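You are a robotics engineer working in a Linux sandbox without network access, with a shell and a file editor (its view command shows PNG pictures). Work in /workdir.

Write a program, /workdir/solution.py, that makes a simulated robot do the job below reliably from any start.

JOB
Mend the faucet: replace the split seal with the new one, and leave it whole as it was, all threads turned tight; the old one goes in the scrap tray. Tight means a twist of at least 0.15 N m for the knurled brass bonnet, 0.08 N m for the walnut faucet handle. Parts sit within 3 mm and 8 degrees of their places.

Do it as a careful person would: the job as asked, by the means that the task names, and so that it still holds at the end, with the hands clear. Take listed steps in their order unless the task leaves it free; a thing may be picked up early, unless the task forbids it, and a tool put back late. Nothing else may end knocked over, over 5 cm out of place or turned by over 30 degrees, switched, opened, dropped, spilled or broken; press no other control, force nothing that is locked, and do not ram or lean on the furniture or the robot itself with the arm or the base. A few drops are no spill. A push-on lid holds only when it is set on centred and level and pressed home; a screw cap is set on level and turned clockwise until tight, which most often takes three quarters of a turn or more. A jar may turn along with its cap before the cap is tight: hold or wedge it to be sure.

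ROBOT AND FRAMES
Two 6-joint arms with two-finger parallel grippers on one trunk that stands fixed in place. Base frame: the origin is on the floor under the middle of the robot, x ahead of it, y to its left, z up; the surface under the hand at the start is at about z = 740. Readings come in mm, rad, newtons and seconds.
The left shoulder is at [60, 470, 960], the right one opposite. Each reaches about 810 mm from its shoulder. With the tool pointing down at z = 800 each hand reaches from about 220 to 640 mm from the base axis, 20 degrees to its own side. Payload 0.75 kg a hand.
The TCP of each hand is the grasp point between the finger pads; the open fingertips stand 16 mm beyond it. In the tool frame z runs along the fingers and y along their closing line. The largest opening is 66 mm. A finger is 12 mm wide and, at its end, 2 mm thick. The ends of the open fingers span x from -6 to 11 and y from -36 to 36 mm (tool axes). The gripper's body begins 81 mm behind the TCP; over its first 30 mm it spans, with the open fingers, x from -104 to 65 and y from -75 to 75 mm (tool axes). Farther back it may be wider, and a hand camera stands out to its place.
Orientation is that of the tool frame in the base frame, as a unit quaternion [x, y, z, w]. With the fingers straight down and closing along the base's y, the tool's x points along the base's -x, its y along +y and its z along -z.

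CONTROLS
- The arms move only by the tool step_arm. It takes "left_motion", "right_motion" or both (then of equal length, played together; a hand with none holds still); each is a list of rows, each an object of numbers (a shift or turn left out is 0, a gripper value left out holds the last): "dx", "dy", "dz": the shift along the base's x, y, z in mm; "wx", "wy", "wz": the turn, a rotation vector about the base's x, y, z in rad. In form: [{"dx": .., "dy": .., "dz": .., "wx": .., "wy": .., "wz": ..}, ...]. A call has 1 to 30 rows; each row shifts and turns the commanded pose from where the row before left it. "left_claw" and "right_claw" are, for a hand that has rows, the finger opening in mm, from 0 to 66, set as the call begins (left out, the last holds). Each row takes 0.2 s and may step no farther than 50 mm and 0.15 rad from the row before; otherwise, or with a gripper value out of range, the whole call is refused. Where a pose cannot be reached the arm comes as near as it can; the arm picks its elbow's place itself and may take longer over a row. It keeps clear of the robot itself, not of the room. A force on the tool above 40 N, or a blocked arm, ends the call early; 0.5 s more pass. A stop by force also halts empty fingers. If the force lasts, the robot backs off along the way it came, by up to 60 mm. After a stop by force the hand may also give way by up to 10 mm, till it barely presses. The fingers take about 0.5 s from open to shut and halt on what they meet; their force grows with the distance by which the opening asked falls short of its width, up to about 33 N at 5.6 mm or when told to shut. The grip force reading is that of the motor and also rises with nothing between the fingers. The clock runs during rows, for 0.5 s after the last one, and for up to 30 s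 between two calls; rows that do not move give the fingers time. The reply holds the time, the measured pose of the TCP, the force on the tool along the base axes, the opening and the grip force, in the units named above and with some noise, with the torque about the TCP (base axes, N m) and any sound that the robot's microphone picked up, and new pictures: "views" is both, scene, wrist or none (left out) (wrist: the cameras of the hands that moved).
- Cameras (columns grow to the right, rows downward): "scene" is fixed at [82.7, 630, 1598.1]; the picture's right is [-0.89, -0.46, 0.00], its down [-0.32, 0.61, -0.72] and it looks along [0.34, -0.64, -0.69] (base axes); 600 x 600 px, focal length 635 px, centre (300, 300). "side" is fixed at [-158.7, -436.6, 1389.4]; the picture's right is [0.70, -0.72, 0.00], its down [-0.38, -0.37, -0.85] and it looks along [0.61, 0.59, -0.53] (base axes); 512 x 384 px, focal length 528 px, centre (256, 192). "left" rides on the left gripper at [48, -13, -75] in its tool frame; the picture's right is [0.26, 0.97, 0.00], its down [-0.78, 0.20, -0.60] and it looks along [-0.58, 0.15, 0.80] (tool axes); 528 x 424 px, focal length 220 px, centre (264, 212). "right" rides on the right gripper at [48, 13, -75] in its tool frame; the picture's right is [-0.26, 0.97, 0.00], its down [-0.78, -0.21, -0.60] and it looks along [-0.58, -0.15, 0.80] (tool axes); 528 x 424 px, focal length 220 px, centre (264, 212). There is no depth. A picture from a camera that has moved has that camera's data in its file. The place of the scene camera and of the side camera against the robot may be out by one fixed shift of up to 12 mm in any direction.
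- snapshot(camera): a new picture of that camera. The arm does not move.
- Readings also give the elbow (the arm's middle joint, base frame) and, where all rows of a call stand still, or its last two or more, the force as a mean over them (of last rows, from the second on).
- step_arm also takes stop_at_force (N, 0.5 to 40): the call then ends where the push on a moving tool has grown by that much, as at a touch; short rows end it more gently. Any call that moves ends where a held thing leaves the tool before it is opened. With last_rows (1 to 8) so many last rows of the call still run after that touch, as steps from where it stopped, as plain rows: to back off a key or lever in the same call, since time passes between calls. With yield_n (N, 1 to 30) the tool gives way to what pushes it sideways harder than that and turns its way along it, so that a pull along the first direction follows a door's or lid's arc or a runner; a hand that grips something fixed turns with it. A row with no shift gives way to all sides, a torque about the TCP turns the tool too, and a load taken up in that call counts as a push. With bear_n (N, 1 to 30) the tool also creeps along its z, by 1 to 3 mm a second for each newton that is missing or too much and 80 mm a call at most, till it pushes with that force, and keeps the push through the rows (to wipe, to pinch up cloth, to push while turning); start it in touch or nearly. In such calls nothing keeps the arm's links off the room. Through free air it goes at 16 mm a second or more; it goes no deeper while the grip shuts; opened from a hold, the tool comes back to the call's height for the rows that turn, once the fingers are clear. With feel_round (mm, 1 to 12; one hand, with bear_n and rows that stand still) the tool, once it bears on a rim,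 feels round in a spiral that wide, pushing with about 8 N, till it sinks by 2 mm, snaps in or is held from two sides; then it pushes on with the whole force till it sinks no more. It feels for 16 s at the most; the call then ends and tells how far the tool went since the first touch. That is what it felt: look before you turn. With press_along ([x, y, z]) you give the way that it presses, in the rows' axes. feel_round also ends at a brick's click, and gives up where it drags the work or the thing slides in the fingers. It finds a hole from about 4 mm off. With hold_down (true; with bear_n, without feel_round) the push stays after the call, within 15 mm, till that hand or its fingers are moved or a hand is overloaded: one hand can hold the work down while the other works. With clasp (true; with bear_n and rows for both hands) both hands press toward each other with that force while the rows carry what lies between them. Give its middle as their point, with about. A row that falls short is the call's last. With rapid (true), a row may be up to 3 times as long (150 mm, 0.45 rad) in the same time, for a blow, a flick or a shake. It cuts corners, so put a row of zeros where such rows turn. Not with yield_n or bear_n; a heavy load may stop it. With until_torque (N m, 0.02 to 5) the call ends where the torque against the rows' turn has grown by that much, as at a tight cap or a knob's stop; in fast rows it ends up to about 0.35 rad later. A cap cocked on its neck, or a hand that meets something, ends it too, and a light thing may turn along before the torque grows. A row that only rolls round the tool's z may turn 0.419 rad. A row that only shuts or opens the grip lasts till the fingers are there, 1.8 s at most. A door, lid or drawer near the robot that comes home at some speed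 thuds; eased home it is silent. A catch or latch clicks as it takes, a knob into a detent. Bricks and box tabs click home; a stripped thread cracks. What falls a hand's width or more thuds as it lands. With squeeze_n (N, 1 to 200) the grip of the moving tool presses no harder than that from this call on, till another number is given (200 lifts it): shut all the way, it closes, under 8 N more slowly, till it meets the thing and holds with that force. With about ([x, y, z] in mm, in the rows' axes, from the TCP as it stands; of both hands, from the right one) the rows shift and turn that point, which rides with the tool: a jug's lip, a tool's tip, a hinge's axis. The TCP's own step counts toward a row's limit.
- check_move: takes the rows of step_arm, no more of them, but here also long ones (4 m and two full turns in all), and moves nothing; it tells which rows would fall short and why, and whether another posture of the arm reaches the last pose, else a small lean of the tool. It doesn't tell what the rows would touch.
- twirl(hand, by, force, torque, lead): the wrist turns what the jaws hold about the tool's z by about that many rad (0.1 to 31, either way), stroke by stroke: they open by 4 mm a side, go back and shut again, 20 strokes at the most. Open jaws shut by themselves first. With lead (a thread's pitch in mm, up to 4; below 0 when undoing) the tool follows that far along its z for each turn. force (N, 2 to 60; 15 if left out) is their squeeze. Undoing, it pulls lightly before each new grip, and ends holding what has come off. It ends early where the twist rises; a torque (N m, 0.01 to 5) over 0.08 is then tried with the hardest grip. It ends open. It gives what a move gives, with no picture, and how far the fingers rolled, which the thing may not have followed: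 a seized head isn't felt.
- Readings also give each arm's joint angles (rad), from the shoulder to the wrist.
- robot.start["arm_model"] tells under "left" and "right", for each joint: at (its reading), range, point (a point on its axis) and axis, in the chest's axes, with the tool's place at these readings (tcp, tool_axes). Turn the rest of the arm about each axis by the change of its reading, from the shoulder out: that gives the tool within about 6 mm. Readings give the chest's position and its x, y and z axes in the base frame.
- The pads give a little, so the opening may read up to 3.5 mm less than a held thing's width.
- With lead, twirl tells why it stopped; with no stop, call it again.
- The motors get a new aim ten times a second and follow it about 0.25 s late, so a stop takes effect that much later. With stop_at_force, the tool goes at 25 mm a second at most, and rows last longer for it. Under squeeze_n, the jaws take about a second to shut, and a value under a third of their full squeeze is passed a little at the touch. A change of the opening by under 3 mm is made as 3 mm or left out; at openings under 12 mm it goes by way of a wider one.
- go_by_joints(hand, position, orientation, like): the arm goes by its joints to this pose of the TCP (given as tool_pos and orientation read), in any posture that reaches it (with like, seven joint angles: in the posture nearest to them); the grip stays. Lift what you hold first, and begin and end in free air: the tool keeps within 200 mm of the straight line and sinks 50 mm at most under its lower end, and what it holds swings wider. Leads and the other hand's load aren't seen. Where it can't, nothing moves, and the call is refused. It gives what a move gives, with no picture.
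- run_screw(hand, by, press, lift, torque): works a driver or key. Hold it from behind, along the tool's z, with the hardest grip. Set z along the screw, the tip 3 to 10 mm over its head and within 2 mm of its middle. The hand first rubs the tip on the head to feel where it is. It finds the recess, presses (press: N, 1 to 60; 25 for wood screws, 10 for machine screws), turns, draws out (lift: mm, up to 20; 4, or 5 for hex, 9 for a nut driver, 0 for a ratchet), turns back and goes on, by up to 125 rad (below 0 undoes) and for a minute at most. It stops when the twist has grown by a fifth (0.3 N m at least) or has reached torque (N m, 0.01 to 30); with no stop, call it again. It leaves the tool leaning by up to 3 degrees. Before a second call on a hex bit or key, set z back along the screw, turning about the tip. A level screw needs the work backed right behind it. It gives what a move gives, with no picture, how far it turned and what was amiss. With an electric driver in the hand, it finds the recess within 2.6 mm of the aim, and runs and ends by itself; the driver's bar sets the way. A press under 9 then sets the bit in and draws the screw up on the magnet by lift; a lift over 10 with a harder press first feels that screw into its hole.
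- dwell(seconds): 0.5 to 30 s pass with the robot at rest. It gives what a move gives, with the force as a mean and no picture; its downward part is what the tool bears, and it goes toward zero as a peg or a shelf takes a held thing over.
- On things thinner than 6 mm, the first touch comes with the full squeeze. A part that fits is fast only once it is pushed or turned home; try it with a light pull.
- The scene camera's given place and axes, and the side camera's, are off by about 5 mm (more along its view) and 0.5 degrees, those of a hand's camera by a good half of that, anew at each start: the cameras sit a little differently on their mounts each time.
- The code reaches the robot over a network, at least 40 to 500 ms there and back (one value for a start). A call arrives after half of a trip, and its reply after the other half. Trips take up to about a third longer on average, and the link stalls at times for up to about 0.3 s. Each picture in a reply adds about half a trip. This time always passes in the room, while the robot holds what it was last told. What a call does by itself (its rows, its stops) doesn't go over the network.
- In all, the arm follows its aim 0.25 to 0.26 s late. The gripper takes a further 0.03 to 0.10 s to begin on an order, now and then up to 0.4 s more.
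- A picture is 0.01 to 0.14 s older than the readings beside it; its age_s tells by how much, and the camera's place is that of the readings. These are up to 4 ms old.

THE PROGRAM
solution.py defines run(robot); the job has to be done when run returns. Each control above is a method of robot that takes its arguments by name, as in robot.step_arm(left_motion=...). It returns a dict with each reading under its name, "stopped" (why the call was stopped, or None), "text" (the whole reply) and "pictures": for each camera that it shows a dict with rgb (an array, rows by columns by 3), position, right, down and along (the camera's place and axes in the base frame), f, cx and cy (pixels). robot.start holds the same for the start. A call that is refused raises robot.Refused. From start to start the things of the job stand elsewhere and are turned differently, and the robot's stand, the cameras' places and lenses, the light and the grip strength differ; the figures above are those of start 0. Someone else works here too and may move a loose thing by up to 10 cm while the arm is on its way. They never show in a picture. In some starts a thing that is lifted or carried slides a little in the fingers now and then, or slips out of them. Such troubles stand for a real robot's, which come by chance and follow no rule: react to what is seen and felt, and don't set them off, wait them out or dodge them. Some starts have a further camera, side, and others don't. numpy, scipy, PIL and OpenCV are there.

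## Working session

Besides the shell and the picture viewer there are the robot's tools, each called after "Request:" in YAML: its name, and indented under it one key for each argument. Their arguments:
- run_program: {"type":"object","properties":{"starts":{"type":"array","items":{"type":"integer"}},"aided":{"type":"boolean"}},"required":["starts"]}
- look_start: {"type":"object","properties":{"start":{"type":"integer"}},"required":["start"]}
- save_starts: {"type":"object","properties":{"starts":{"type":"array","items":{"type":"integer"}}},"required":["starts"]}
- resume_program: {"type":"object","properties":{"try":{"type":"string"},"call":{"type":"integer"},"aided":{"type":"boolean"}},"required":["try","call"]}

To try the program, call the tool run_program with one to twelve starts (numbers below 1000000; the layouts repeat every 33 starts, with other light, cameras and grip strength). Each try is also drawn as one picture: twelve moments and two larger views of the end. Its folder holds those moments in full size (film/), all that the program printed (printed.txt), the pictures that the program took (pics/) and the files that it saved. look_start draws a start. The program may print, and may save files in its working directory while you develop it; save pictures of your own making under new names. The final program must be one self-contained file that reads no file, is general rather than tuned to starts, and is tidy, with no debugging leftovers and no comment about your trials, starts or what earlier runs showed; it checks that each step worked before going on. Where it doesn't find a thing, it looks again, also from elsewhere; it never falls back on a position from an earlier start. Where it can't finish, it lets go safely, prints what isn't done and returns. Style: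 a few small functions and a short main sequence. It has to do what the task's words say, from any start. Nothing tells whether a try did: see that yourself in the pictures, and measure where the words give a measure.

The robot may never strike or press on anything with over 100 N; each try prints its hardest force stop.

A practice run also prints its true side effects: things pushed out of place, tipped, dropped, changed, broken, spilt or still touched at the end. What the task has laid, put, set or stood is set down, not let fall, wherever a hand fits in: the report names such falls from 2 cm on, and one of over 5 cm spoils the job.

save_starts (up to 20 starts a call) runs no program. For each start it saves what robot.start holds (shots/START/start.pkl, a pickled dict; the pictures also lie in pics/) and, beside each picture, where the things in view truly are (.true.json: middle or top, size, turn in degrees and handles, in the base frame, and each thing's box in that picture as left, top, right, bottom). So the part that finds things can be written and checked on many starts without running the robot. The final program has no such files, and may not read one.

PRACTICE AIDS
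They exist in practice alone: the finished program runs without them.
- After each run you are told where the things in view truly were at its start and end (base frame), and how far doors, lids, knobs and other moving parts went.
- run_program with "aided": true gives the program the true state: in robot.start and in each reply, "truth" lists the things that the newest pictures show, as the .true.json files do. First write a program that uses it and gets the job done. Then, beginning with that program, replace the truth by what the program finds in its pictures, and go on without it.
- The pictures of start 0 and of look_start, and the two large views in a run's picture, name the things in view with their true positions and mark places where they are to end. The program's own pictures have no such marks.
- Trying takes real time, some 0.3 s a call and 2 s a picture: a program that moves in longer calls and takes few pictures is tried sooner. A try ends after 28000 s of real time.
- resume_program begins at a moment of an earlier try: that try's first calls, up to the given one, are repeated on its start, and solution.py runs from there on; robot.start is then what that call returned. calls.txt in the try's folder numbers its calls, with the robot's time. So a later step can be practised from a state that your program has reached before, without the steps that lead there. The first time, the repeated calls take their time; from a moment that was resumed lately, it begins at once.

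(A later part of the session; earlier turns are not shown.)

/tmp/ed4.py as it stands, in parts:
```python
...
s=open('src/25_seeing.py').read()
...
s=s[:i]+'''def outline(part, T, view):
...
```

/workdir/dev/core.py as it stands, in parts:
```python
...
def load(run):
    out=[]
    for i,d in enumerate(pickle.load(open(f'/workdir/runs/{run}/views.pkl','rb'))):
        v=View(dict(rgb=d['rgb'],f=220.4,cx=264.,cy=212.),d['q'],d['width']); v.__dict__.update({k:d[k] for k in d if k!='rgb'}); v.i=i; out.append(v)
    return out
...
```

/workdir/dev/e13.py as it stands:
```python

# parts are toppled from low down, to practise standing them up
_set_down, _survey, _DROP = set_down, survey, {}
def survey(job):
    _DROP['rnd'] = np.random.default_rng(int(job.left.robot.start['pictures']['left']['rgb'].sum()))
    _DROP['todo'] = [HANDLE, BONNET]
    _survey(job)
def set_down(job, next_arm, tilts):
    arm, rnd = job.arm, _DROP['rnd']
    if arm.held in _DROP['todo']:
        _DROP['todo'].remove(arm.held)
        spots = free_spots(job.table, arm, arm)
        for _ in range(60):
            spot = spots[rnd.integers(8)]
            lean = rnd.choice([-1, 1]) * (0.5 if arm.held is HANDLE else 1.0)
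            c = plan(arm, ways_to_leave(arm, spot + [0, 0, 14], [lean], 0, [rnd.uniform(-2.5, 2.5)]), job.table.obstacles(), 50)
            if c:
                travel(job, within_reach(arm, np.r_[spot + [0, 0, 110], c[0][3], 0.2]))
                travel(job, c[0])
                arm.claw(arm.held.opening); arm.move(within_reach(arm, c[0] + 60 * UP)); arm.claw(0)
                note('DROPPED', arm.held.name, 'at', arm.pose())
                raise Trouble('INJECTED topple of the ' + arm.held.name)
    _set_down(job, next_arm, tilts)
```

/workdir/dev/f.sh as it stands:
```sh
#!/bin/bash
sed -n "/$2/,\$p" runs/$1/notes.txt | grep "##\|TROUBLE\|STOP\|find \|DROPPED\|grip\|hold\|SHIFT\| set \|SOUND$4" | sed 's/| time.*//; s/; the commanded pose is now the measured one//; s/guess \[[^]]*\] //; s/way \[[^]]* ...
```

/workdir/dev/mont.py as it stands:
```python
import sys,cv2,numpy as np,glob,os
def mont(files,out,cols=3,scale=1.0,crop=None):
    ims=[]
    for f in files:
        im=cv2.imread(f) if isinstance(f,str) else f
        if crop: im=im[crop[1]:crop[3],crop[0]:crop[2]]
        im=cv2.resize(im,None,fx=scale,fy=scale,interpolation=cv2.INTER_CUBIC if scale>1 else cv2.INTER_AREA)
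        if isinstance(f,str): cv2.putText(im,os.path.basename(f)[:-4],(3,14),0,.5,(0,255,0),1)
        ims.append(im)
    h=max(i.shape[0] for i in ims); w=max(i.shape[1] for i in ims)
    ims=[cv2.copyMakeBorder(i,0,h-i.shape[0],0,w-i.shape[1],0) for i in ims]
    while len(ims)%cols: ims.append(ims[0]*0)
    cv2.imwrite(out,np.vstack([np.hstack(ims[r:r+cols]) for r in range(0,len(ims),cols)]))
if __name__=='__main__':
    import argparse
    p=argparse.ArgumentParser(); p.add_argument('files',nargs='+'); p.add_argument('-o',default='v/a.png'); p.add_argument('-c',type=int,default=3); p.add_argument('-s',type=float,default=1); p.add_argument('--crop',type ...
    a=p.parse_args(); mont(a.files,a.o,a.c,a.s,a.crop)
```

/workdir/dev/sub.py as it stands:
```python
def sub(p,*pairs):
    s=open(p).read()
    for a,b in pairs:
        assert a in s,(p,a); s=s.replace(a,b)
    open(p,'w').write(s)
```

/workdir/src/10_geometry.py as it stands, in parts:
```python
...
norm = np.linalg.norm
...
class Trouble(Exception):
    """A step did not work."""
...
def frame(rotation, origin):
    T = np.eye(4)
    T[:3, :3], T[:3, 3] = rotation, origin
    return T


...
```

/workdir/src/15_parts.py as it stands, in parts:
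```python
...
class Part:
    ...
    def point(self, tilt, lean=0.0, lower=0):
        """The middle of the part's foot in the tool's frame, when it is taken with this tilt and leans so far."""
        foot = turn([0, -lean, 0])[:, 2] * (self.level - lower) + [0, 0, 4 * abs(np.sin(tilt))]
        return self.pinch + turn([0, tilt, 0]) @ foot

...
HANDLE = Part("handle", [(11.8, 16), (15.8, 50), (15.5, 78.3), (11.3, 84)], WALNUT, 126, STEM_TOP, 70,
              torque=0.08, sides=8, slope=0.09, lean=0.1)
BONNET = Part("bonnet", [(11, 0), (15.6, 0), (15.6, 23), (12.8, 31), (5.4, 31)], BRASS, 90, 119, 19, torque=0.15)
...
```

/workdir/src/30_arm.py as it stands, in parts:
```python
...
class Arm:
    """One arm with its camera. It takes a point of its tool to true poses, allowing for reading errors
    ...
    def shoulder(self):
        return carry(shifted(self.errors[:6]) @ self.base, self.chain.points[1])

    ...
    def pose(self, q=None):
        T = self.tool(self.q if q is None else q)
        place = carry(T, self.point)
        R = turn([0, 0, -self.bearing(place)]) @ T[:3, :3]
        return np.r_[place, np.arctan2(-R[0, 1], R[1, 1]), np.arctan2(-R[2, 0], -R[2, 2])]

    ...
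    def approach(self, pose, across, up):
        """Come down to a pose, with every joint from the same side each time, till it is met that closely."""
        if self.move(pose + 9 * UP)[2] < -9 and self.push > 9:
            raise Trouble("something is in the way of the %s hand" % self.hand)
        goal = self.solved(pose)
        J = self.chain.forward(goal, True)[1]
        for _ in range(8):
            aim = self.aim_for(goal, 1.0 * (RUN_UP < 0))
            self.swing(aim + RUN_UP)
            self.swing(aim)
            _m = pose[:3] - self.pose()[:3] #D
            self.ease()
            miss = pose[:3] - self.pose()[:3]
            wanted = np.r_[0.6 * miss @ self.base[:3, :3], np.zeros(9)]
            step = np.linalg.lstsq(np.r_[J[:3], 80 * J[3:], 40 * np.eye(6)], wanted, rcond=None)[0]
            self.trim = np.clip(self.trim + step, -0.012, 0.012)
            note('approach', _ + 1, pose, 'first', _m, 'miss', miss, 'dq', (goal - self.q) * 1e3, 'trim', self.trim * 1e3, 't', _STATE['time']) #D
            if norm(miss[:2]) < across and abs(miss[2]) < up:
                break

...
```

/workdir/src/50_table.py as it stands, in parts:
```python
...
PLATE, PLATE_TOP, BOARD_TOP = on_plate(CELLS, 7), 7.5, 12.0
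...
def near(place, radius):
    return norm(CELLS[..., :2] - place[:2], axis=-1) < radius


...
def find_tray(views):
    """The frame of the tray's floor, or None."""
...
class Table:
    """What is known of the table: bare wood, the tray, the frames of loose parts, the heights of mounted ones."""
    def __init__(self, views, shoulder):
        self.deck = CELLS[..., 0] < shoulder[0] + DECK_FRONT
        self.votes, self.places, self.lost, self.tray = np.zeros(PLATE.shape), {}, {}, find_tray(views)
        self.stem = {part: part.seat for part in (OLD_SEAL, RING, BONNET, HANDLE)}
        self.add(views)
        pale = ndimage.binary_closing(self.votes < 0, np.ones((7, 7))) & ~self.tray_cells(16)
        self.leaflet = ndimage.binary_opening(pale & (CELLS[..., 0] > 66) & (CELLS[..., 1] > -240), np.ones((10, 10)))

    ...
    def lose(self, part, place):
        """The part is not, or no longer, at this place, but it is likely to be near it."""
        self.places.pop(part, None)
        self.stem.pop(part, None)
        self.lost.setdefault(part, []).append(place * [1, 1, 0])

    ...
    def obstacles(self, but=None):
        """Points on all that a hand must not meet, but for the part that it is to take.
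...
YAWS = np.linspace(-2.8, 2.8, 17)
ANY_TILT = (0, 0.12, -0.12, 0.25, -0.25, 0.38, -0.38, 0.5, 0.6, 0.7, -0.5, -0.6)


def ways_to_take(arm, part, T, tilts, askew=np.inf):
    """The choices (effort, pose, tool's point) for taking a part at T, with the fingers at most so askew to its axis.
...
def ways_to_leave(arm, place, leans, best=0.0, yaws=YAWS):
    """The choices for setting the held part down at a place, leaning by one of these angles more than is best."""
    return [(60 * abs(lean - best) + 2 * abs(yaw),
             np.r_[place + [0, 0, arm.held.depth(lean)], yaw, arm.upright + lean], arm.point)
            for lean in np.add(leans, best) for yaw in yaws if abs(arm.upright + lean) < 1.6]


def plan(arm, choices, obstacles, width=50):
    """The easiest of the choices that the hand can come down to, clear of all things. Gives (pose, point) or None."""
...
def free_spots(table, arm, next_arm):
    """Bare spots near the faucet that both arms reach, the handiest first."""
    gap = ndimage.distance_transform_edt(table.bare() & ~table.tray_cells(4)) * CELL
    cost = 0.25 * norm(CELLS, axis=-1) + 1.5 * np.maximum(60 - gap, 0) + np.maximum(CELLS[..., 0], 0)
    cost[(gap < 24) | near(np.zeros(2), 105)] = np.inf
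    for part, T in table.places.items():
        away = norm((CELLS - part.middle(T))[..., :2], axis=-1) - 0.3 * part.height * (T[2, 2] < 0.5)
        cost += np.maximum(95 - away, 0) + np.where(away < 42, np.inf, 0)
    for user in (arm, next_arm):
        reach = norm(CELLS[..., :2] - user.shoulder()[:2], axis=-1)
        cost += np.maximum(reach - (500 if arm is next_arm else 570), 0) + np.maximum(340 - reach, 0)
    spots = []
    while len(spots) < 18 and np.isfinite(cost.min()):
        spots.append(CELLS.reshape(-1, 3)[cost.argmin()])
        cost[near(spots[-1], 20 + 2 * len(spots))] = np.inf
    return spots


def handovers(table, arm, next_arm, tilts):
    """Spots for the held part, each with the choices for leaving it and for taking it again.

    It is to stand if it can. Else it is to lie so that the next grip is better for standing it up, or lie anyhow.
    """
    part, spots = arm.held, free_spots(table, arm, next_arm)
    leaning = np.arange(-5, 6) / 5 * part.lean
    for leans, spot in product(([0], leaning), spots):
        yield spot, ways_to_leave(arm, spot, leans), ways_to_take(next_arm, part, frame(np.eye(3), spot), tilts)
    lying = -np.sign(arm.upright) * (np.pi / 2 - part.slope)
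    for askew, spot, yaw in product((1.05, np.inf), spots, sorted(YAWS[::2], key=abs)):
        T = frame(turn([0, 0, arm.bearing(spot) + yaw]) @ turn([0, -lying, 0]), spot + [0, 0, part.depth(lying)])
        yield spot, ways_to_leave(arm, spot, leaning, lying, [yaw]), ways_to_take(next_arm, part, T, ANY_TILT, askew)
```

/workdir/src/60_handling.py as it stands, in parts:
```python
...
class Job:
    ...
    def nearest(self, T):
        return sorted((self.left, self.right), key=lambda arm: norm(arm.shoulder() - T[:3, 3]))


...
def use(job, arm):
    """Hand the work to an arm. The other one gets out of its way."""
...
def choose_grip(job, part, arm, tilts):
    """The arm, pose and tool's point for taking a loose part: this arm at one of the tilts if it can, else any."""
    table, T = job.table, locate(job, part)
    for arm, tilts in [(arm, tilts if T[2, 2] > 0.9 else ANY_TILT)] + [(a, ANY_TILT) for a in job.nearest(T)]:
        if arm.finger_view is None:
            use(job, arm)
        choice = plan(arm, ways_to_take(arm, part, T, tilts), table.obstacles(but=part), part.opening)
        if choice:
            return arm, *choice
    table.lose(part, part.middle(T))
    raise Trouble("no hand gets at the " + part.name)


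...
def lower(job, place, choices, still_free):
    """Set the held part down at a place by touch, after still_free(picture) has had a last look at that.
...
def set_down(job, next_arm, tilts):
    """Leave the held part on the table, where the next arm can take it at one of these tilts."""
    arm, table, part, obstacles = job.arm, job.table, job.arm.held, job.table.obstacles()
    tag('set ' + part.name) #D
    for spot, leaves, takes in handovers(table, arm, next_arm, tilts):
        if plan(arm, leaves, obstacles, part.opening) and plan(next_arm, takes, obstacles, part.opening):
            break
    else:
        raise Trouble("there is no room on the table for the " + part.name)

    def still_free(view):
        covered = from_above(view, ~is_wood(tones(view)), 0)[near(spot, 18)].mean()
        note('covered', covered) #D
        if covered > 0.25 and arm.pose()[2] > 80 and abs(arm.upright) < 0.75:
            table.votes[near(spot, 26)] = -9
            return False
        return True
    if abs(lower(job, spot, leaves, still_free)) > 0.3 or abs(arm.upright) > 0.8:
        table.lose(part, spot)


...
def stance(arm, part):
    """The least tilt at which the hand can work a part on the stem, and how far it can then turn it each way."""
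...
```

```bash
cd /workdir && (R=240 DROP=handle timeout 100 python3 -u dev/mock.py 6 2>&1 | sed 's/  */ /g' | tail -22 | cut -c1-120) & (cd /workdir; R=240 DROP=handle timeout 300 python3 dev/mock.py 7 8 9 11 12 13 14 28 15 16 17 18 19 20| sed 's/leave //g; s/| !!dropped //; s/lean/L/g; s/tilt/T/g; s/handle //g; s/bonnet //g; s/  */ /g; s/DROP //' | cut -c1-150 > /tmp/m1.txt); wait; cat /tmp/m1.txt
```

```text
('move', 'l', array([-137.63, 71.24, 239.9 , 0. , 0. ])) 
('move', 'l', array([ 24.11, 167.51, 125. , -1.05, 0. ])) 
('move', 'l', array([ 24.11, 167.51, 125. , 1.05, 0. ])) 
('move', 'l', array([ 2. , 132. , 61.75, -1.4 , 0.12])) 
('move', 'l', array([ 2. , 132. , 20.75, -1.4 , 0.12])) 
('move', 'l', array([ 2. , 132. , 41.75, -1.4 , 0.12])) 
('move', 'l', array([ 2. , 132. , 110. , -1.4 , 0.12])) 
('move', 'l', array([ 2. , 132. , 41.75, -1.4 , 0.12])) 
('move', 'l', array([ 2. , 132. , 27.75, -1.4 , 0.12])) 
('move', 'l', array([ 2. , 132. , 9.75, -1.4 , 0.12])) 
('move', 'l', array([ 2. , 132. , 6.75, -1.4 , 0.12])) 
('move', 'l', array([ 2. , 132. , 3.75, -1.4 , 0.12])) 
('move', 'l', array([ 2. , 132. , 0.75, -1.4 , 0.12])) 
('move', 'l', array([ 2. , 132. , -2.25, -1.4 , 0.12])) 
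('move', 'l', array([ 2. , 132. , -5.25, -1.4 , 0.12])) 
('move', 'l', array([ 2. , 132. , 45.75, -1.4 , 0.12])) 
('move', 'l', array([-137.63, 71.24, 239.9 , 0. , 0. ])) 
('move', 'l', array([ 24.11, 167.51, 125. , -1.05, 0. ])) 
('move', 'l', array([ 24.11, 167.51, 125. , 1.05, 0. ])) 
('move', 'l', array([ 2. , 132. , 61.75, -1.4 , 0.12])) 
('move', 'l', array([ 2. , 132. , 20.75, -1.4 , 0.12])) 
('move', 'l', array([ 2. , 132. , 41.75, -1.4 , 0.12])) 
7 [420. 110.] 415 8s [122. 88.] ax [-0.7 -0.7] | l L -1.48 T 0.25 | l L 0.00 T 0.98
8 [470. 160.] 363 6s [ -6. 164.] ax [0. 1.] | l L -0.00 T -0.78
9 [470. 210.] 339 5s [ 2. 172.] ax [ 0.7 -0.7] | l L 0.00 T -1.10
11 [470. 60.] 155 6s [-166. -100.] ax [0.7 0.7] | !!no hand gets at the new seal | <lambda>
 Table.finds=lambda s,v,p,any_way=False:[find(s,v,p)]
 ~~~~^^^^^^^
 File "/workdir/dev/mock.py", line 56, in find
 else: s.places[part]=W['left'][part]
 ~~~~~~~~~^^^^^^
KeyError: <core.Part object at 0x7f614be1d480>

12 [420. 10.] 467 13s [-102. -112.] ax [0. 1.] | l L 0.10 T -1.13
13 [420. 110.] 368 6s [-70. 192.] ax [ 0.7 -0.7] | l L -0.00 T 0.98
14 [470. 160.] 359 6s [-178. 104.] ax [ 0.7 -0.7] | l L 0.00 T 1.36
28 [420. 110.] 396 6s [-110. 112.] ax [ 0.7 -0.7] | l L -1.48 T 0.25 | l L 0.00 T 0.98
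15 [470. 60.] 445 5s [ 58. 192.] ax [-0. -1.] | l L 0.00 T 1.36
```

```bash
cd /workdir && cat > dev/an34.py <<'E'
# which handovers are feasible for a handle held lying
from core import *
import time
class R:
    def __init__(s,i): s.start=pickle.load(open(f'/workdir/shots/{i%33}/start.pkl','rb'))
part={'h':HANDLE,'b':BONNET}[sys.argv[1]]
for run in sys.argv[2:]:
    V=load(run); F0=V[-1].F0; arms=[Arm(R(int(run[9:])),h) for h in ('left','right')]
    for a in arms: a.base=frame(np.eye(3),-F0)
    t=Table([v for v in V if v.tag=='survey' and v.hand=='left'],arms[0].shoulder()); del t.stem[HANDLE]
    arm=arms[0]; ob=t.obstacles(); out=[]; tilts=[stance(arm,part)[0]]
    for tilt,lean in [(.12,-1.48),(-.5,-1.48),(-.6,-1.48),(.7,1.48),(.5,1.48),(.12,1.48)]:
        lean=np.sign(lean)*(np.pi/2-part.slope)
        arm.held,arm.point,arm.upright=part,part.point(tilt,lean),tilt-lean; t0=time.time(); r='none'
        for k,(spot,leaves,takes) in enumerate(handovers(t,arm,arm,tilts)):
            a=plan(arm,leaves,ob,part.opening); b=a and plan(arm,takes,ob,part.opening)
            if b: r='%d %s'%(k,'stand' if k<36 else 'lie' if k<36+162 else 'ANY'); break
        out.append('%.2f: %s %.0fs'%(arm.upright,r,time.time()-t0))
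    print(run,F0[:2],' | '.join(out),flush=True)
E
timeout 560 python3 dev/an34.py h 030_start72 030_start68 030_start69 030_start76 030_start70 030_start65 > /tmp/a1.txt & timeout 560 python3 dev/an34.py h 030_start66 030_start67 030_start73 030_start74 030_start75 031_start77 031_start78 > /tmp/a2.txt; wait; cat /tmp/a1.txt /tmp/a2.txt
```

```text
030_start72 [370.  60.] 1.60: 23 stand 2s | 0.98: 0 stand 0s | 0.88: 0 stand 0s | -0.78: 0 stand 0s | -0.98: 4 stand 0s | -1.36: 37 lie 13s
030_start68 [370.  60.] 1.60: 20 stand 1s | 0.98: 0 stand 0s | 0.88: 0 stand 0s | -0.78: 0 stand 0s | -0.98: 0 stand 0s | -1.36: 37 lie 14s
030_start69 [370.  60.] 1.60: 20 stand 1s | 0.98: 0 stand 0s | 0.88: 0 stand 0s | -0.78: 0 stand 0s | -0.98: 0 stand 0s | -1.36: 37 lie 13s
030_start76 [370.  60.] 1.60: 20 stand 1s | 0.98: 0 stand 0s | 0.88: 0 stand 0s | -0.78: 0 stand 0s | -0.98: 1 stand 0s | -1.36: 37 lie 12s
030_start70 [470.  60.] 1.60: 18 stand 0s | 0.98: 0 stand 0s | 0.88: 0 stand 0s | -0.78: 0 stand 0s | -0.98: 0 stand 0s | -1.36: 37 lie 10s
030_start65 [470. 160.] 1.60: 20 stand 1s | 0.98: 0 stand 0s | 0.88: 0 stand 0s | -0.78: 0 stand 0s | -0.98: 0 stand 0s | -1.36: 38 lie 13s
030_start66 [470. 110.] 1.60: 18 stand 0s | 0.98: 0 stand 0s | 0.88: 0 stand 0s | -0.78: 0 stand 0s | -0.98: 0 stand 0s | -1.36: 40 lie 13s
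030_start67 [420. 110.] 1.60: 18 stand 1s | 0.98: 0 stand 0s | 0.88: 0 stand 0s | -0.78: 0 stand 0s | -0.98: 0 stand 0s | -1.36: 37 lie 12s
030_start73 [420. 110.] 1.60: 18 stand 1s | 0.98: 0 stand 0s | 0.88: 0 stand 0s | -0.78: 0 stand 0s | -0.98: 0 stand 0s | -1.36: 37 lie 10s
030_start74 [470. 160.] 1.60: 18 stand 0s | 0.98: 0 stand 0s | 0.88: 0 stand 0s | -0.78: 0 stand 0s | -0.98: 0 stand 0s | -1.36: 37 lie 10s
030_start75 [470. 210.] 1.60: 18 stand 0s | 0.98: 0 stand 0s | 0.88: 0 stand 0s | -0.78: 0 stand 0s | -0.98: 0 stand 0s | -1.36: 37 lie 14s
031_start77 [470.  60.] 1.60: 18 stand 0s | 0.98: 0 stand 0s | 0.88: 0 stand 0s | -0.78: 0 stand 0s | -0.98: 0 stand 0s | -1.36: 37 lie 12s
031_start78 [420.  10.] 1.60: 20 stand 1s | 0.98: 0 stand 0s | 0.88: 0 stand 0s | -0.78: 0 stand 0s | -0.98: 0 stand 0s | -1.36: 42 lie 11s
```

```bash
cd /workdir && grep -h " set handle \[\| set bonnet \[" runs/02[7-9]*/notes.txt runs/031*/notes.txt | sed 's/  */ /g; s/\[ /[/g' | awk '{t=$8; sub(/\]/,"",t); if (t>0.62||t<-0.5) print}' | cut -c1-120 | head -30
python3 - <<'E'
import sys; sys.path.insert(0,'dev')
from sub import sub
sub('src/50_table.py',("ANY_TILT = (0, 0.12, -0.12, 0.25, -0.25, 0.38, -0.38, 0.5, 0.6, 0.7, -0.5, -0.6)\n",
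"ANY_TILT = (0, 0.12, -0.12, 0.25, -0.25, 0.38, -0.38, 0.5, 0.6, 0.7, -0.5, -0.6)\nASKEW = (1.05, np.inf)  # how askew to a part's axis the fingers may be: so as to stand it up, and if need be\n"),
("product((1.05, np.inf), spots,","product(ASKEW, spots,"),("if abs(arm.upright + lean) < 1.6]","if abs(arm.upright + lean) < 1.3]"))
sub('src/60_handling.py',("""    for arm, tilts in [(arm, tilts if T[2, 2] > 0.9 else ANY_TILT)] + [(a, ANY_TILT) for a in job.nearest(T)]:
        if arm.finger_view is None:
            use(job, arm)
        choice = plan(arm, ways_to_take(arm, part, T, tilts), table.obstacles(but=part), part.opening)
""","""    wanted = (ASKEW[0], arm, tilts if T[2, 2] > 0.9 else ANY_TILT)
    for askew, arm, tilts in [wanted, *product(ASKEW, job.nearest(T), [ANY_TILT])]:
        if arm.finger_view is None:
            use(job, arm)
        choice = plan(arm, ways_to_take(arm, part, T, tilts, askew), table.obstacles(but=part), part.opening)
"""))
E
f() { sed 's/leave //g; s/| !!dropped //; s/lean/L/g; s/tilt/T/g; s/handle //g; s/bonnet //g; s/  */ /g; s/DROP //' | cut -c1-150; }; (R=240 DROP=handle timeout 280 python3 dev/mock.py 2 6 16 17 18 19 20 21 22 23 24 | f > /tmp/m1.txt) & (R=240 DROP=handle timeout 280 python3 dev/mock.py 14 15 25 26 27 29 30 31 32 | f > /tmp/m2.txt); wait; cat /tmp/m1.txt /tmp/m2.txt
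```

```text
550 set bonnet [-117.1 113.2 5.9 2.8 0.9] upright 1.46 truly [-119. 119. 0.] tilt 22
739 set handle [-113.4 50.9 0.7 -0.7 1.1] upright 1.12 truly [-113. 51. 0.] tilt 2
835 set handle [-112.7 -2.3 1.1 -0.7 1.1] upright 1.11 truly [-113. -2. 1.] tilt 1
632 set bonnet [-52.8 118.9 5.1 0.4 0.8] upright 1.08 truly [-50. 118. 0.] tilt 19
567 set handle [-114.3 24.5 0.8 -0.7 -1. ] upright -1.00 truly [-114. 25. 0.]
1035 set handle [-1.6 130.8 0.5 -0.7 0.9] upright 0.90 truly [-2. 132. 0.]
714 set bonnet [-145.8 111. 5.2 1.7 -0.4] upright -0.87 truly [-151. 106. -2.] tilt 27
866 set bonnet [-147.5 110.8 24.8 2.1 -0.4] upright -2.51 truly [-154. 98. -2.] tilt 127
958 set bonnet [-130.6 98.5 35.9 -0.4 0.9] upright 2.04 truly [-128. 86. 15.] tilt 59
1021 set bonnet [-125.4 95.6 33.3 -0.4 0.9] upright 1.06 truly [-126. 95. 30.] tilt 173
464 set bonnet [-64.9 107.8 14. -0.4 0.8] upright 1.95 truly [-59. 95. -7.] tilt 70
512 set bonnet [-65.3 105.1 12.2 -0.3 0.8] upright 1.96 truly [-61. 96. -7.] tilt 69
557 set bonnet [-64.9 107.8 13.2 -0.3 0.8] upright 1.96 truly [-61. 98. -6.] tilt 67
648 set bonnet [-65.8 107.7 14.1 -0.3 0.8] upright 1.95 truly [-62. 99. -6.] tilt 64
738 set bonnet [-67.7 108.2 13.6 -0.3 0.8] upright 1.95 truly [-63. 99. -6.] tilt 65
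830 set bonnet [-65.1 108. 8.6 -0.7 1. ] upright 1.58 truly [-65. 101. 0.] tilt 33
2 [370. 60.] 448 20s [ 62. -104.] ax [0. 1.] | r L -1.38 T 0.22 | l L 1.54 T 0.56 | l L -0.00 T 0.98
6 [370. 60.] 367 6s [ 38. 164.] ax [-1. 0.] | l L -0.00 T 0.98
16 [420. 110.] 388 8s [-122. 68.] ax [-0.7 -0.7] | l L 0.10 T -0.88
17 [470. 60.] 445 5s [-34. 160.] ax [ 0.7 -0.7] | l L -0.00 T 0.98
18 [470. 60.] 445 7s [-94. 196.] ax [-0.7 0.7] | l L 0.10 T -1.13
19 [370. 60.] 388 8s [ -2. 156.] ax [-0.7 0.7] | l L 0.10 T -1.13
20 [470. 210.] 348 5s [ 58. -200.] ax [0. 1.] | l L -0.00 T -0.98
21 [420. 10.] 467 8s [-110. -56.] ax [ 0.7 -0.7] | r L -0.00 T 0.88
22 [470. 60.] 440 5s [ 18. 156.] ax [-0.7 0.7] | l L -0.00 T -0.78
23 [370. 60.] 387 5s [-90. 144.] ax [-0. -1.] | l L -0.00 T 0.98
24 [470. 60.] 441 5s [-134. 80.] ax [0. 1.] | l L 0.00 T -0.78
14 [470. 160.] 359 5s [-178. 104.] ax [ 0.7 -0.7] | l L 0.00 T 0.98
15 [470. 60.] 445 5s [ 58. 192.] ax [-0. -1.] | l L 0.00 T -0.98
25 [370. 60.] 425 30s [ 58. 108.] ax [0.7 0.7] | l L 1.48 T 0.25 | l L 1.54 T 0.56 | l L -0.00 T 0.98
26 [470. 60.] 467 7s [ 58. -220.] ax [-1. 0.] | r L 0.00 T 0.98
27 [470. 60.] 449 5s [-194. -116.] ax [-0. -1.] | r L -0.00 T 0.88
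29 [370. 60.] 367 6s [-78. 208.] ax [1. 0.] | l L 0.00 T 0.98
30 [420. 10.] 441 6s [-138. -168.] ax [0. 1.] | l L 0.00 T -0.78
31 [370. 10.] 283 54s [ 58. 108.] ax [0. 0.] | !!there is no room on the table for the | !!there is no room on the table for the | !!there is no room 
32 [470. 160.] 396 6s [ 54. 224.] ax [0.7 0.7] | l L -1.38 T 0.22 | l L 0.00 T 0.98
```

```bash
cd /workdir && awk '$1>=929 && $1<=962' runs/031_start78/notes.txt | grep -v "view \|plate\|errors" | sed 's/| time.*//; s/  */ /g; s/\[ /[/g' | cut -c1-200 | head -12; sed -n '933,938p' runs/031_start78/calls.txt | cut -c1-300; ls runs/031_start78/film | head -20
```

```text
929 move l [-146. 112. 110. -0.4 0.3] miss [-0.7 -1. 0.4] way [0. 1. 1. 1. 0. 0.] dq [2.7 0.7 -2.7 -0.2 2.2 2.2] Fz 4.00 tw -0.09 w 30.40
930 hold bonnet 0.56 [0.4 0.4 0.2] at [-144.5 112.6 109.3] truly [-142. 99. 85.] tilt 95
930 covered 0.00
931 move l [-146. 112. 44.1 -0.4 0.8] miss [-1.5 -0.6 -6.3] way [0. 1. 1. 1. 1. 0.] dq [-11.5 35. 25.1 127.8 92.7 -136.7] Fz 4.10 tw -0.07 w 30.40
932 hold bonnet 0.43 [-0.1 0.1 1.8] at [-143.6 111. 51.9] truly [-141. 100. 30.] tilt 68
932 SHIFTED 0.49 [0.2 -0.9 0.3] [-143.8 113.6 53.1]
932 covered 0.00
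933 move l [-146. 112. 30.6 -0.4 0.8] miss [-1.4 -1.4 -21.9] way [1. 1. 0. 1. 1. 0.] dq [-9.9 91.7 15.2 186.6 124.9 -204.5] Fz 3.80 tw -0.09 w 30.40
934 SWING REFUSED ^^^^^^^^^^^^^^^^^^^^^^^^^^^^^^^^^^^^^^^^^^^^^^^^^^^^^^^^^^^^^^^^^^^^^^^^^^^^^^^^^^^^^^^^^^^
936 approach 1 [-146. 112. 21.6 -0.4 0.8] first [-9.7 9.2 -17.9] miss [-16.2 16.9 -29.9] dq [5.1 46.4 19.5 -40.9 -37.6 52.7] trim [-5.1 12. 12. 12. 12. -12. ] t 1678.30
937 SWING REFUSED ^^^^^^^^^^^^^^^^^^^^^^^^^^^^^^^^^^^^^^^^^^^^^^^^^^^^^^^^^^^^^^^^^^^^^^^^^^^^^^^^^^^^^^^^^^^
939 approach 2 [-146. 112. 21.6 -0.4 0.8] first [-11.7 11.6 -19.4] miss [-21.7 18.9 -29.4] dq [20.3 28. 29.9 -42.1 -71.8 47. ] trim [-5.6 12. 12. 12. 12. -12. ] t 1682.10
933 1674.2 s step_arm
934 1675.6 s go_by_joints
935 1677.2 s step_arm
936 1678.3 s step_arm
937 1679.5 s go_by_joints
938 1681.0 s step_arm
00_0s.png
01_51s.png
02_136s.png
03_218s.png
04_343s.png
05_523s.png
06_795s.png
07_979s.png
08_1206s.png
09_1484s.png
10_2033s.png
11_2312s.png
```

```bash
cd /workdir && grep -A4 "SWING REFUSED" runs/031_start78/notes.txt | grep -v "^\-\-\|\^\^\^" | cut -c1-330 | head -4; grep -c "SWING REFUSED" runs/02[5-9]*/notes.txt runs/03*/notes.txt | grep -v ":0"; grep -h -A3 "SWING REFUSED" runs/02[5-9]*/notes.txt runs/03*/notes.txt | grep -o "refused an order.*" | cut -c1-260 | sort | uniq -c | sort -rn | head -5
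```

```text
  File "solution.py", line 438, in order
    raise Trouble("the %s arm refused an order (%s)" % (self.hand, refusal))
<run_path>.Trouble: the left arm refused an order (it found no way there; nothing moved)

runs/026_start13/notes.txt:1
runs/031_start78/notes.txt:44
     44 refused an order (it found no way there; nothing moved)
     44 refused an order (%s)" % (self.hand, refusal))grep: warning: stray \ before -
grep: warning: stray \ before -
```

```bash
cd /workdir && python3 - <<'E'
import glob,re,numpy as np
M=[];S=[]
for f in glob.glob('runs/02[5-9]*/notes.txt')+glob.glob('runs/03*/notes.txt'):
    for l in open(f):
        m=re.search(r'approach .* miss \[([^]]*)\]',l)
        if m: v=np.array(m[1].split(),float); M.append((np.linalg.norm(v),f[5:16],l[:90]))
        m=re.match(r'\d+ set (.*?) \[([^]]*)\] upright (\S+)',l)
        if m: v=np.array(m[2].split(),float); S.append((v[2],f[5:16],m[1],round(v[4]-float(m[3]),2)))
M.sort(reverse=True); print(len(M),[(round(m[0]),m[1]) for m in M if m[1]!='031_start78'][:25])
S.sort(reverse=True); print(len(S),[(float(s[0]),s[2],float(s[3])) for s in S if abs(s[3])<.7][:12])
E
```

```text
4183 [(30, '026_start13'), (11, '029_start35'), (11, '029_start35'), (8, '031_start79'), (8, '029_start50'), (8, '031_start79'), (8, '029_start35'), (7, '031_start79'), (7, '031_start79'), (7, '031_start79'), (7, '031_start81'), (7, '027_start38'), (7, '029_start50'), (7, '029_start35'), (6, '030_start68'), (6, '031_start79'), (6, '027_start38'), (6, '029_start35'), (6, '029_start46'), (6, '031_start79'), (6, '029_start51'), (6, '031_start79'), (6, '027_start38'), (6, '030_start70'), (6, '029_start35')]
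222 [(33.3, 'bonnet', -0.16), (8.6, 'bonnet', -0.58), (7.9, 'bonnet', -0.57), (6.8, 'bonnet', -0.47), (5.9, 'bonnet', -0.56), (5.8, 'split seal', -0.1), (5.7, 'bonnet', 0.51), (5.2, 'bonnet', 0.47), (5.1, 'bonnet', -0.28), (4.6, 'split seal', 0.05), (4.3, 'split seal', -0.19), (4.1, 'split seal', -0.02)]
```

```bash
cd /workdir && python3 - <<'E'
import sys; sys.path.insert(0,'dev')
from sub import sub
sub('src/30_arm.py',("""            miss = pose[:3] - self.pose()[:3]
            wanted""","""            miss = pose[:3] - self.pose()[:3]
            if norm(miss) > 15:
                raise Trouble("the %s hand does not get to its place" % self.hand)
            wanted"""))
sub('src/50_table.py',("""        self.votes, self.places, self.lost, self.tray = np.zeros(PLATE.shape), {}, {}, find_tray(views)
""","""        self.votes, self.shunned = np.zeros(PLATE.shape), near(np.zeros(2), 105)
        self.places, self.lost, self.tray = {}, {}, find_tray(views)
"""),("cost[(gap < 24) | near(np.zeros(2), 105)] = np.inf","cost[(gap < 24) | table.shunned] = np.inf"))
sub('src/60_handling.py',("""    if abs(lower(job, spot, leaves, still_free)) > 0.3 or abs(arm.upright) > 0.8:
        table.lose(part, spot)
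""","""    try:
        lean = lower(job, spot, leaves, still_free)
    except Trouble:
        table.shunned |= near(spot, 25)
        raise
    if abs(lean) > 0.3 or abs(arm.upright) > 0.8:
        table.lose(part, spot)
"""))
E
grep -n '.\{121,\}' src/*.py | grep -v '#D$' | cut -c1-200; timeout 500 python3 dev/mock.py | awk '{printf "%s:%s%s ", $1, $4, ($6==""?"":"!" $0)}'; ./build.sh dev/e13.py
```

```text
0:340 1:365 2:365 3:346 4:423 5:423 6:345 7:365 8:346 9:317 10:346 11:424 12:442 13:346 14:337 15:423 16:365 17:423 18:423 19:365 20:317 21:441 22:424 23:365 24:423 25:346 26:442 27:423 28:346 29:345 30:423 31:368 32:346 1589 solution.py
```

Request:
run_program:
  starts: [82,83,84,85,86,87,88,89]
  aided: true

```text
start 82: the program ran to its end; ended at 1358 s after 722 calls; force stops 0; side effects: none; picture: runs/032_start82/film.png
truly, at the start (base frame, mm): new seal middle [458.0, 21.0, 744.0], turned 120.0 degrees; knurled brass bonnet middle [420.0, 110.0, 845.0], turned -90.0 degrees; walnut faucet handle middle [420.0, 110.0, 908.0], turned -90.0 degrees; scrap top [394.0, -97.0, 744.0], turned -93.0 degrees; scrap tray middle [394.0, -97.0, 753.0], turned -93.0 degrees; peg board middle [397.0, 339.0, 751.0], turned -108.0 degrees
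truly, at the end (base frame, mm): new seal middle [420.0, 110.0, 844.0], turned 77.0 degrees; knurled brass bonnet middle [420.0, 110.0, 846.0], turned 20.0 degrees; walnut faucet handle middle [420.0, 110.0, 908.0], turned -91.0 degrees; split seal middle [394.0, -100.0, 748.0], turned 122.0 degrees; scrap top [394.0, -97.0, 744.0], turned -93.0 degrees; peg board middle [398.0, 339.0, 751.0], turned -108.0 degrees
Trouble: INJECTED topple of the handle
Trouble: the handle does not show in the fingers
The faucet is mended.
cpu 92 s, 94 views

start 83: the program ran to its end; ended at 1441 s after 1049 calls; force stops 0; side effects: none; picture: runs/032_start83/film.png
truly, at the start (base frame, mm): new seal middle [443.0, -51.0, 744.0], turned -25.0 degrees; knurled brass bonnet middle [470.0, 60.0, 845.0], turned -90.0 degrees; walnut faucet handle middle [470.0, 60.0, 908.0], turned -90.0 degrees; scrap top [415.0, -187.0, 744.0], turned 42.0 degrees; scrap tray middle [415.0, -187.0, 753.0], turned 42.0 degrees
truly, at the end (base frame, mm): new seal middle [470.0, 59.0, 844.0], turned 118.0 degrees; knurled brass bonnet middle [470.0, 60.0, 846.0], turned -108.0 degrees; walnut faucet handle middle [470.0, 60.0, 908.0], turned 32.0 degrees; split seal middle [415.0, -194.0, 748.0], turned 135.0 degrees; scrap top [415.0, -187.0, 744.0], turned 42.0 degrees; peg board middle [464.0, 325.0, 751.0], turned -90.0 degrees; scrap tray middle [415.0, -187.0, 753.0], turned 42.0 degrees
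Trouble: INJECTED topple of the handle
Trouble: INJECTED topple of the bonnet
The faucet is mended.
cpu 68 s, 92 views

start 84: the program ran to its end; ended at 1443 s after 993 calls; force stops 0; side effects: none; picture: runs/032_start84/film.png
truly, at the start (base frame, mm): new seal middle [386.0, 137.0, 744.0], turned -82.0 degrees; knurled brass bonnet middle [470.0, 60.0, 845.0], turned -90.0 degrees; walnut faucet handle middle [470.0, 60.0, 908.0], turned -90.0 degrees; scrap top [451.0, -124.0, 744.0], turned 140.0 degrees; scrap tray middle [451.0, -124.0, 753.0], turned 140.0 degrees
truly, at the end (base frame, mm): new seal middle [470.0, 60.0, 844.0], turned -42.0 degrees; knurled brass bonnet middle [470.0, 60.0, 846.0], turned -124.0 degrees; walnut faucet handle middle [470.0, 60.0, 908.0], turned -24.0 degrees; split seal middle [452.0, -127.0, 748.0], turned -154.0 degrees; scrap top [451.0, -124.0, 744.0], turned 140.0 degrees; peg board middle [444.0, 322.0, 751.0], turned -60.0 degrees
Trouble: INJECTED topple of the handle
Trouble: INJECTED topple of the bonnet
The faucet is mended.
cpu 74 s, 92 views

start 85: the program ran to its end; ended at 1097 s after 712 calls; force stops 0; side effects: none; picture: runs/032_start85/film.png
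truly, at the start (base frame, mm): new seal middle [331.0, -215.0, 744.0], turned -148.0 degrees; knurled brass bonnet middle [370.0, 60.0, 845.0], turned -90.0 degrees; walnut faucet handle middle [370.0, 60.0, 908.0], turned -90.0 degrees; scrap top [408.0, -108.0, 744.0], turned -16.0 degrees; scrap tray middle [408.0, -108.0, 753.0], turned -16.0 degrees; leaflet middle [622.0, 153.0, 873.0], turned -97.0 degrees
truly, at the end (base frame, mm): new seal middle [370.0, 60.0, 845.0], turned 157.0 degrees; knurled brass bonnet middle [370.0, 60.0, 846.0], turned 103.0 degrees; walnut faucet handle middle [370.0, 60.0, 908.0], turned 44.0 degrees; scrap top [408.0, -108.0, 744.0], turned -16.0 degrees; peg board middle [410.0, 335.0, 751.0], turned -75.0 degrees
Trouble: INJECTED topple of the handle
Trouble: INJECTED topple of the bonnet
Trouble: the handle is not where it was
The faucet is mended.
cpu 45 s, 88 views

start 86: the program ran to its end; ended at 1174 s after 611 calls; force stops 0; side effects: none; picture: runs/032_start86/film.png
truly, at the start (base frame, mm): new seal middle [345.0, 96.0, 744.0], turned -2.0 degrees; knurled brass bonnet middle [470.0, 210.0, 845.0], turned -90.0 degrees; walnut faucet handle middle [470.0, 210.0, 908.0], turned -90.0 degrees; scrap top [381.0, -42.0, 744.0], turned -93.0 degrees; scrap tray middle [381.0, -42.0, 753.0], turned -93.0 degrees; peg board middle [374.0, 413.0, 751.0], turned -61.0 degrees
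truly, at the end (base frame, mm): new seal middle [470.0, 209.0, 845.0], turned 12.0 degrees; knurled brass bonnet middle [470.0, 210.0, 846.0], turned 49.0 degrees; walnut faucet handle middle [269.0, 200.0, 755.0], turned -102.0 degrees; split seal middle [385.0, -36.0, 748.0], turned 125.0 degrees; scrap top [381.0, -43.0, 744.0], turned -93.0 degrees; peg board middle [374.0, 413.0, 751.0], turned -61.0 degrees
Trouble: INJECTED topple of the handle
Trouble: INJECTED topple of the bonnet
Trouble: the handle is not where it was
Trouble: the handle is not where it was
Trouble: the handle is not where it was
Trouble: the handle is not where it was
Trouble: the handle is not where it was
Trouble: the handle is not where it was
Trouble: the handle is not where it was
Trouble: the handle is not where it was
Not done: mount the handle.
cpu 99 s, 88 views

start 87: the program ran to its end; ended at 1597 s after 1065 calls; force stops 0; side effects: none; picture: runs/032_start87/film.png
truly, at the start (base frame, mm): new seal middle [372.0, -111.0, 744.0], turned 10.0 degrees; knurled brass bonnet middle [420.0, 10.0, 845.0], turned -90.0 degrees; walnut faucet handle middle [420.0, 10.0, 908.0], turned -90.0 degrees; scrap top [331.0, -226.0, 744.0], turned -148.0 degrees; scrap tray middle [331.0, -226.0, 753.0], turned -148.0 degrees; peg board middle [341.0, 253.0, 751.0], turned -104.0 degrees
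truly, at the end (base frame, mm): new seal middle [420.0, 9.0, 844.0], turned -159.0 degrees; knurled brass bonnet middle [420.0, 10.0, 846.0], turned -14.0 degrees; walnut faucet handle middle [420.0, 10.0, 908.0], turned -179.0 degrees; split seal middle [332.0, -234.0, 748.0], turned -74.0 degrees; scrap top [331.0, -226.0, 744.0], turned -148.0 degrees; peg board middle [341.0, 253.0, 751.0], turned -104.0 degrees; scrap tray middle [331.0, -226.0, 753.0], turned -148.0 degrees
Trouble: INJECTED topple of the handle
Trouble: INJECTED topple of the bonnet
Trouble: the friction ring is not where it was
The faucet is mended.
cpu 80 s, 98 views

start 88: the program ran to its end; ended at 1898 s after 1056 calls; force stops 0; side effects: none; picture: runs/032_start88/film.png
truly, at the start (base frame, mm): new seal middle [378.0, 11.0, 744.0], turned 116.0 degrees; knurled brass bonnet middle [470.0, 60.0, 845.0], turned -90.0 degrees; walnut faucet handle middle [470.0, 60.0, 908.0], turned -90.0 degrees; scrap top [470.0, -93.0, 744.0], turned 84.0 degrees; peg board middle [295.0, 165.0, 751.0], turned -95.0 degrees; scrap tray middle [470.0, -93.0, 753.0], turned 84.0 degrees
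truly, at the end (base frame, mm): new seal middle [470.0, 60.0, 844.0], turned -1.0 degrees; knurled brass bonnet middle [470.0, 60.0, 846.0], turned -117.0 degrees; walnut faucet handle middle [470.0, 60.0, 908.0], turned 163.0 degrees; split seal middle [474.0, -93.0, 748.0], turned -164.0 degrees; scrap top [471.0, -92.0, 744.0], turned 84.0 degrees; peg board middle [295.0, 165.0, 751.0], turned -95.0 degrees
Trouble: INJECTED topple of the handle
Trouble: INJECTED topple of the bonnet
Trouble: the friction ring is not where it was
Trouble: no hand gets at the friction ring
Trouble: no hand gets at the friction ring
Trouble: no hand gets at the friction ring
Trouble: no hand gets at the friction ring
Trouble: the handle is not where it was
The faucet is mended.
cpu 102 s, 106 views

start 89: the program ran to its end; ended at 1006 s after 567 calls; force stops 0; side effects: none; picture: runs/032_start89/film.png
truly, at the start (base frame, mm): new seal middle [457.0, -35.0, 744.0], turned -60.0 degrees; knurled brass bonnet middle [370.0, 60.0, 845.0], turned -90.0 degrees; walnut faucet handle middle [370.0, 60.0, 908.0], turned -90.0 degrees; scrap top [353.0, -129.0, 744.0], turned -138.0 degrees; scrap tray middle [353.0, -129.0, 753.0], turned -138.0 degrees
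truly, at the end (base frame, mm): new seal middle [370.0, 60.0, 845.0], turned 130.0 degrees; white friction ring middle [370.0, 60.0, 853.0], turned -95.0 degrees; knurled brass bonnet middle [259.0, 11.0, 755.0], turned -96.0 degrees; walnut faucet handle middle [227.0, 111.0, 755.0], turned -51.0 degrees; split seal middle [357.0, -136.0, 748.0], turned 115.0 degrees; scrap top [354.0, -129.0, 744.0], turned -138.0 degrees; peg board middle [397.0, 339.0, 751.0], turned -109.0 degrees; scrap tray middle [354.0, -129.0, 753.0], turned -138.0 degrees
Trouble: INJECTED topple of the handle
Trouble: INJECTED topple of the bonnet
Trouble: no hand gets at the bonnet
Trouble: no hand gets at the bonnet
Trouble: no hand gets at the bonnet
Trouble: no hand gets at the bonnet
Trouble: no hand gets at the bonnet
Trouble: the bonnet is not where it was
Trouble: something is in the way of the left hand
Trouble: something is in the way of the left hand
Not done: mount the bonnet, mount the handle.
cpu 91 s, 104 views
```

```bash
cd /workdir && ls && wc -l src/* && cat build.sh && cat dev/f.sh && ls runs | tail -10
```

```text
build.sh
dev
old
pics
runs
shots
solution.py
src
start0
v
  109 src/10_geometry.py
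   65 src/15_parts.py
   76 src/20_edges.py
   93 src/25_seeing.py
  196 src/30_arm.py
  182 src/40_faucet.py
  265 src/50_table.py
  404 src/60_handling.py
  132 src/70_main.py
 1522 total
#!/bin/bash
# ./build.sh [extra.py] : dev build ; ./build.sh final : clean build
cd /workdir
if [ "$1" = final ]; then cat src/*.py | grep -v '#D$' > solution.py; else cat src/*.py $1 dev/debug.py > solution.py; fi
python3 -c "import ast;ast.parse(open('solution.py').read())"; wc -l solution.py
#!/bin/bash
sed -n "/$2/,\$p" runs/$1/notes.txt | grep "##\|TROUBLE\|STOP\|find \|DROPPED\|grip\|hold\|SHIFT\| set \|SOUND$4" | sed 's/| time.*//; s/; the commanded pose is now the measured one//; s/guess \[[^]]*\] //; s/way \[[^]]*\] //; s/dq \[[^]]*\] //; s/  */ /g; s/\[ /[/g' | cut -c1-160 | head -$3
031_start80
031_start81
032_start82
032_start83
032_start84
032_start85
032_start86
032_start87
032_start88
032_start89
```

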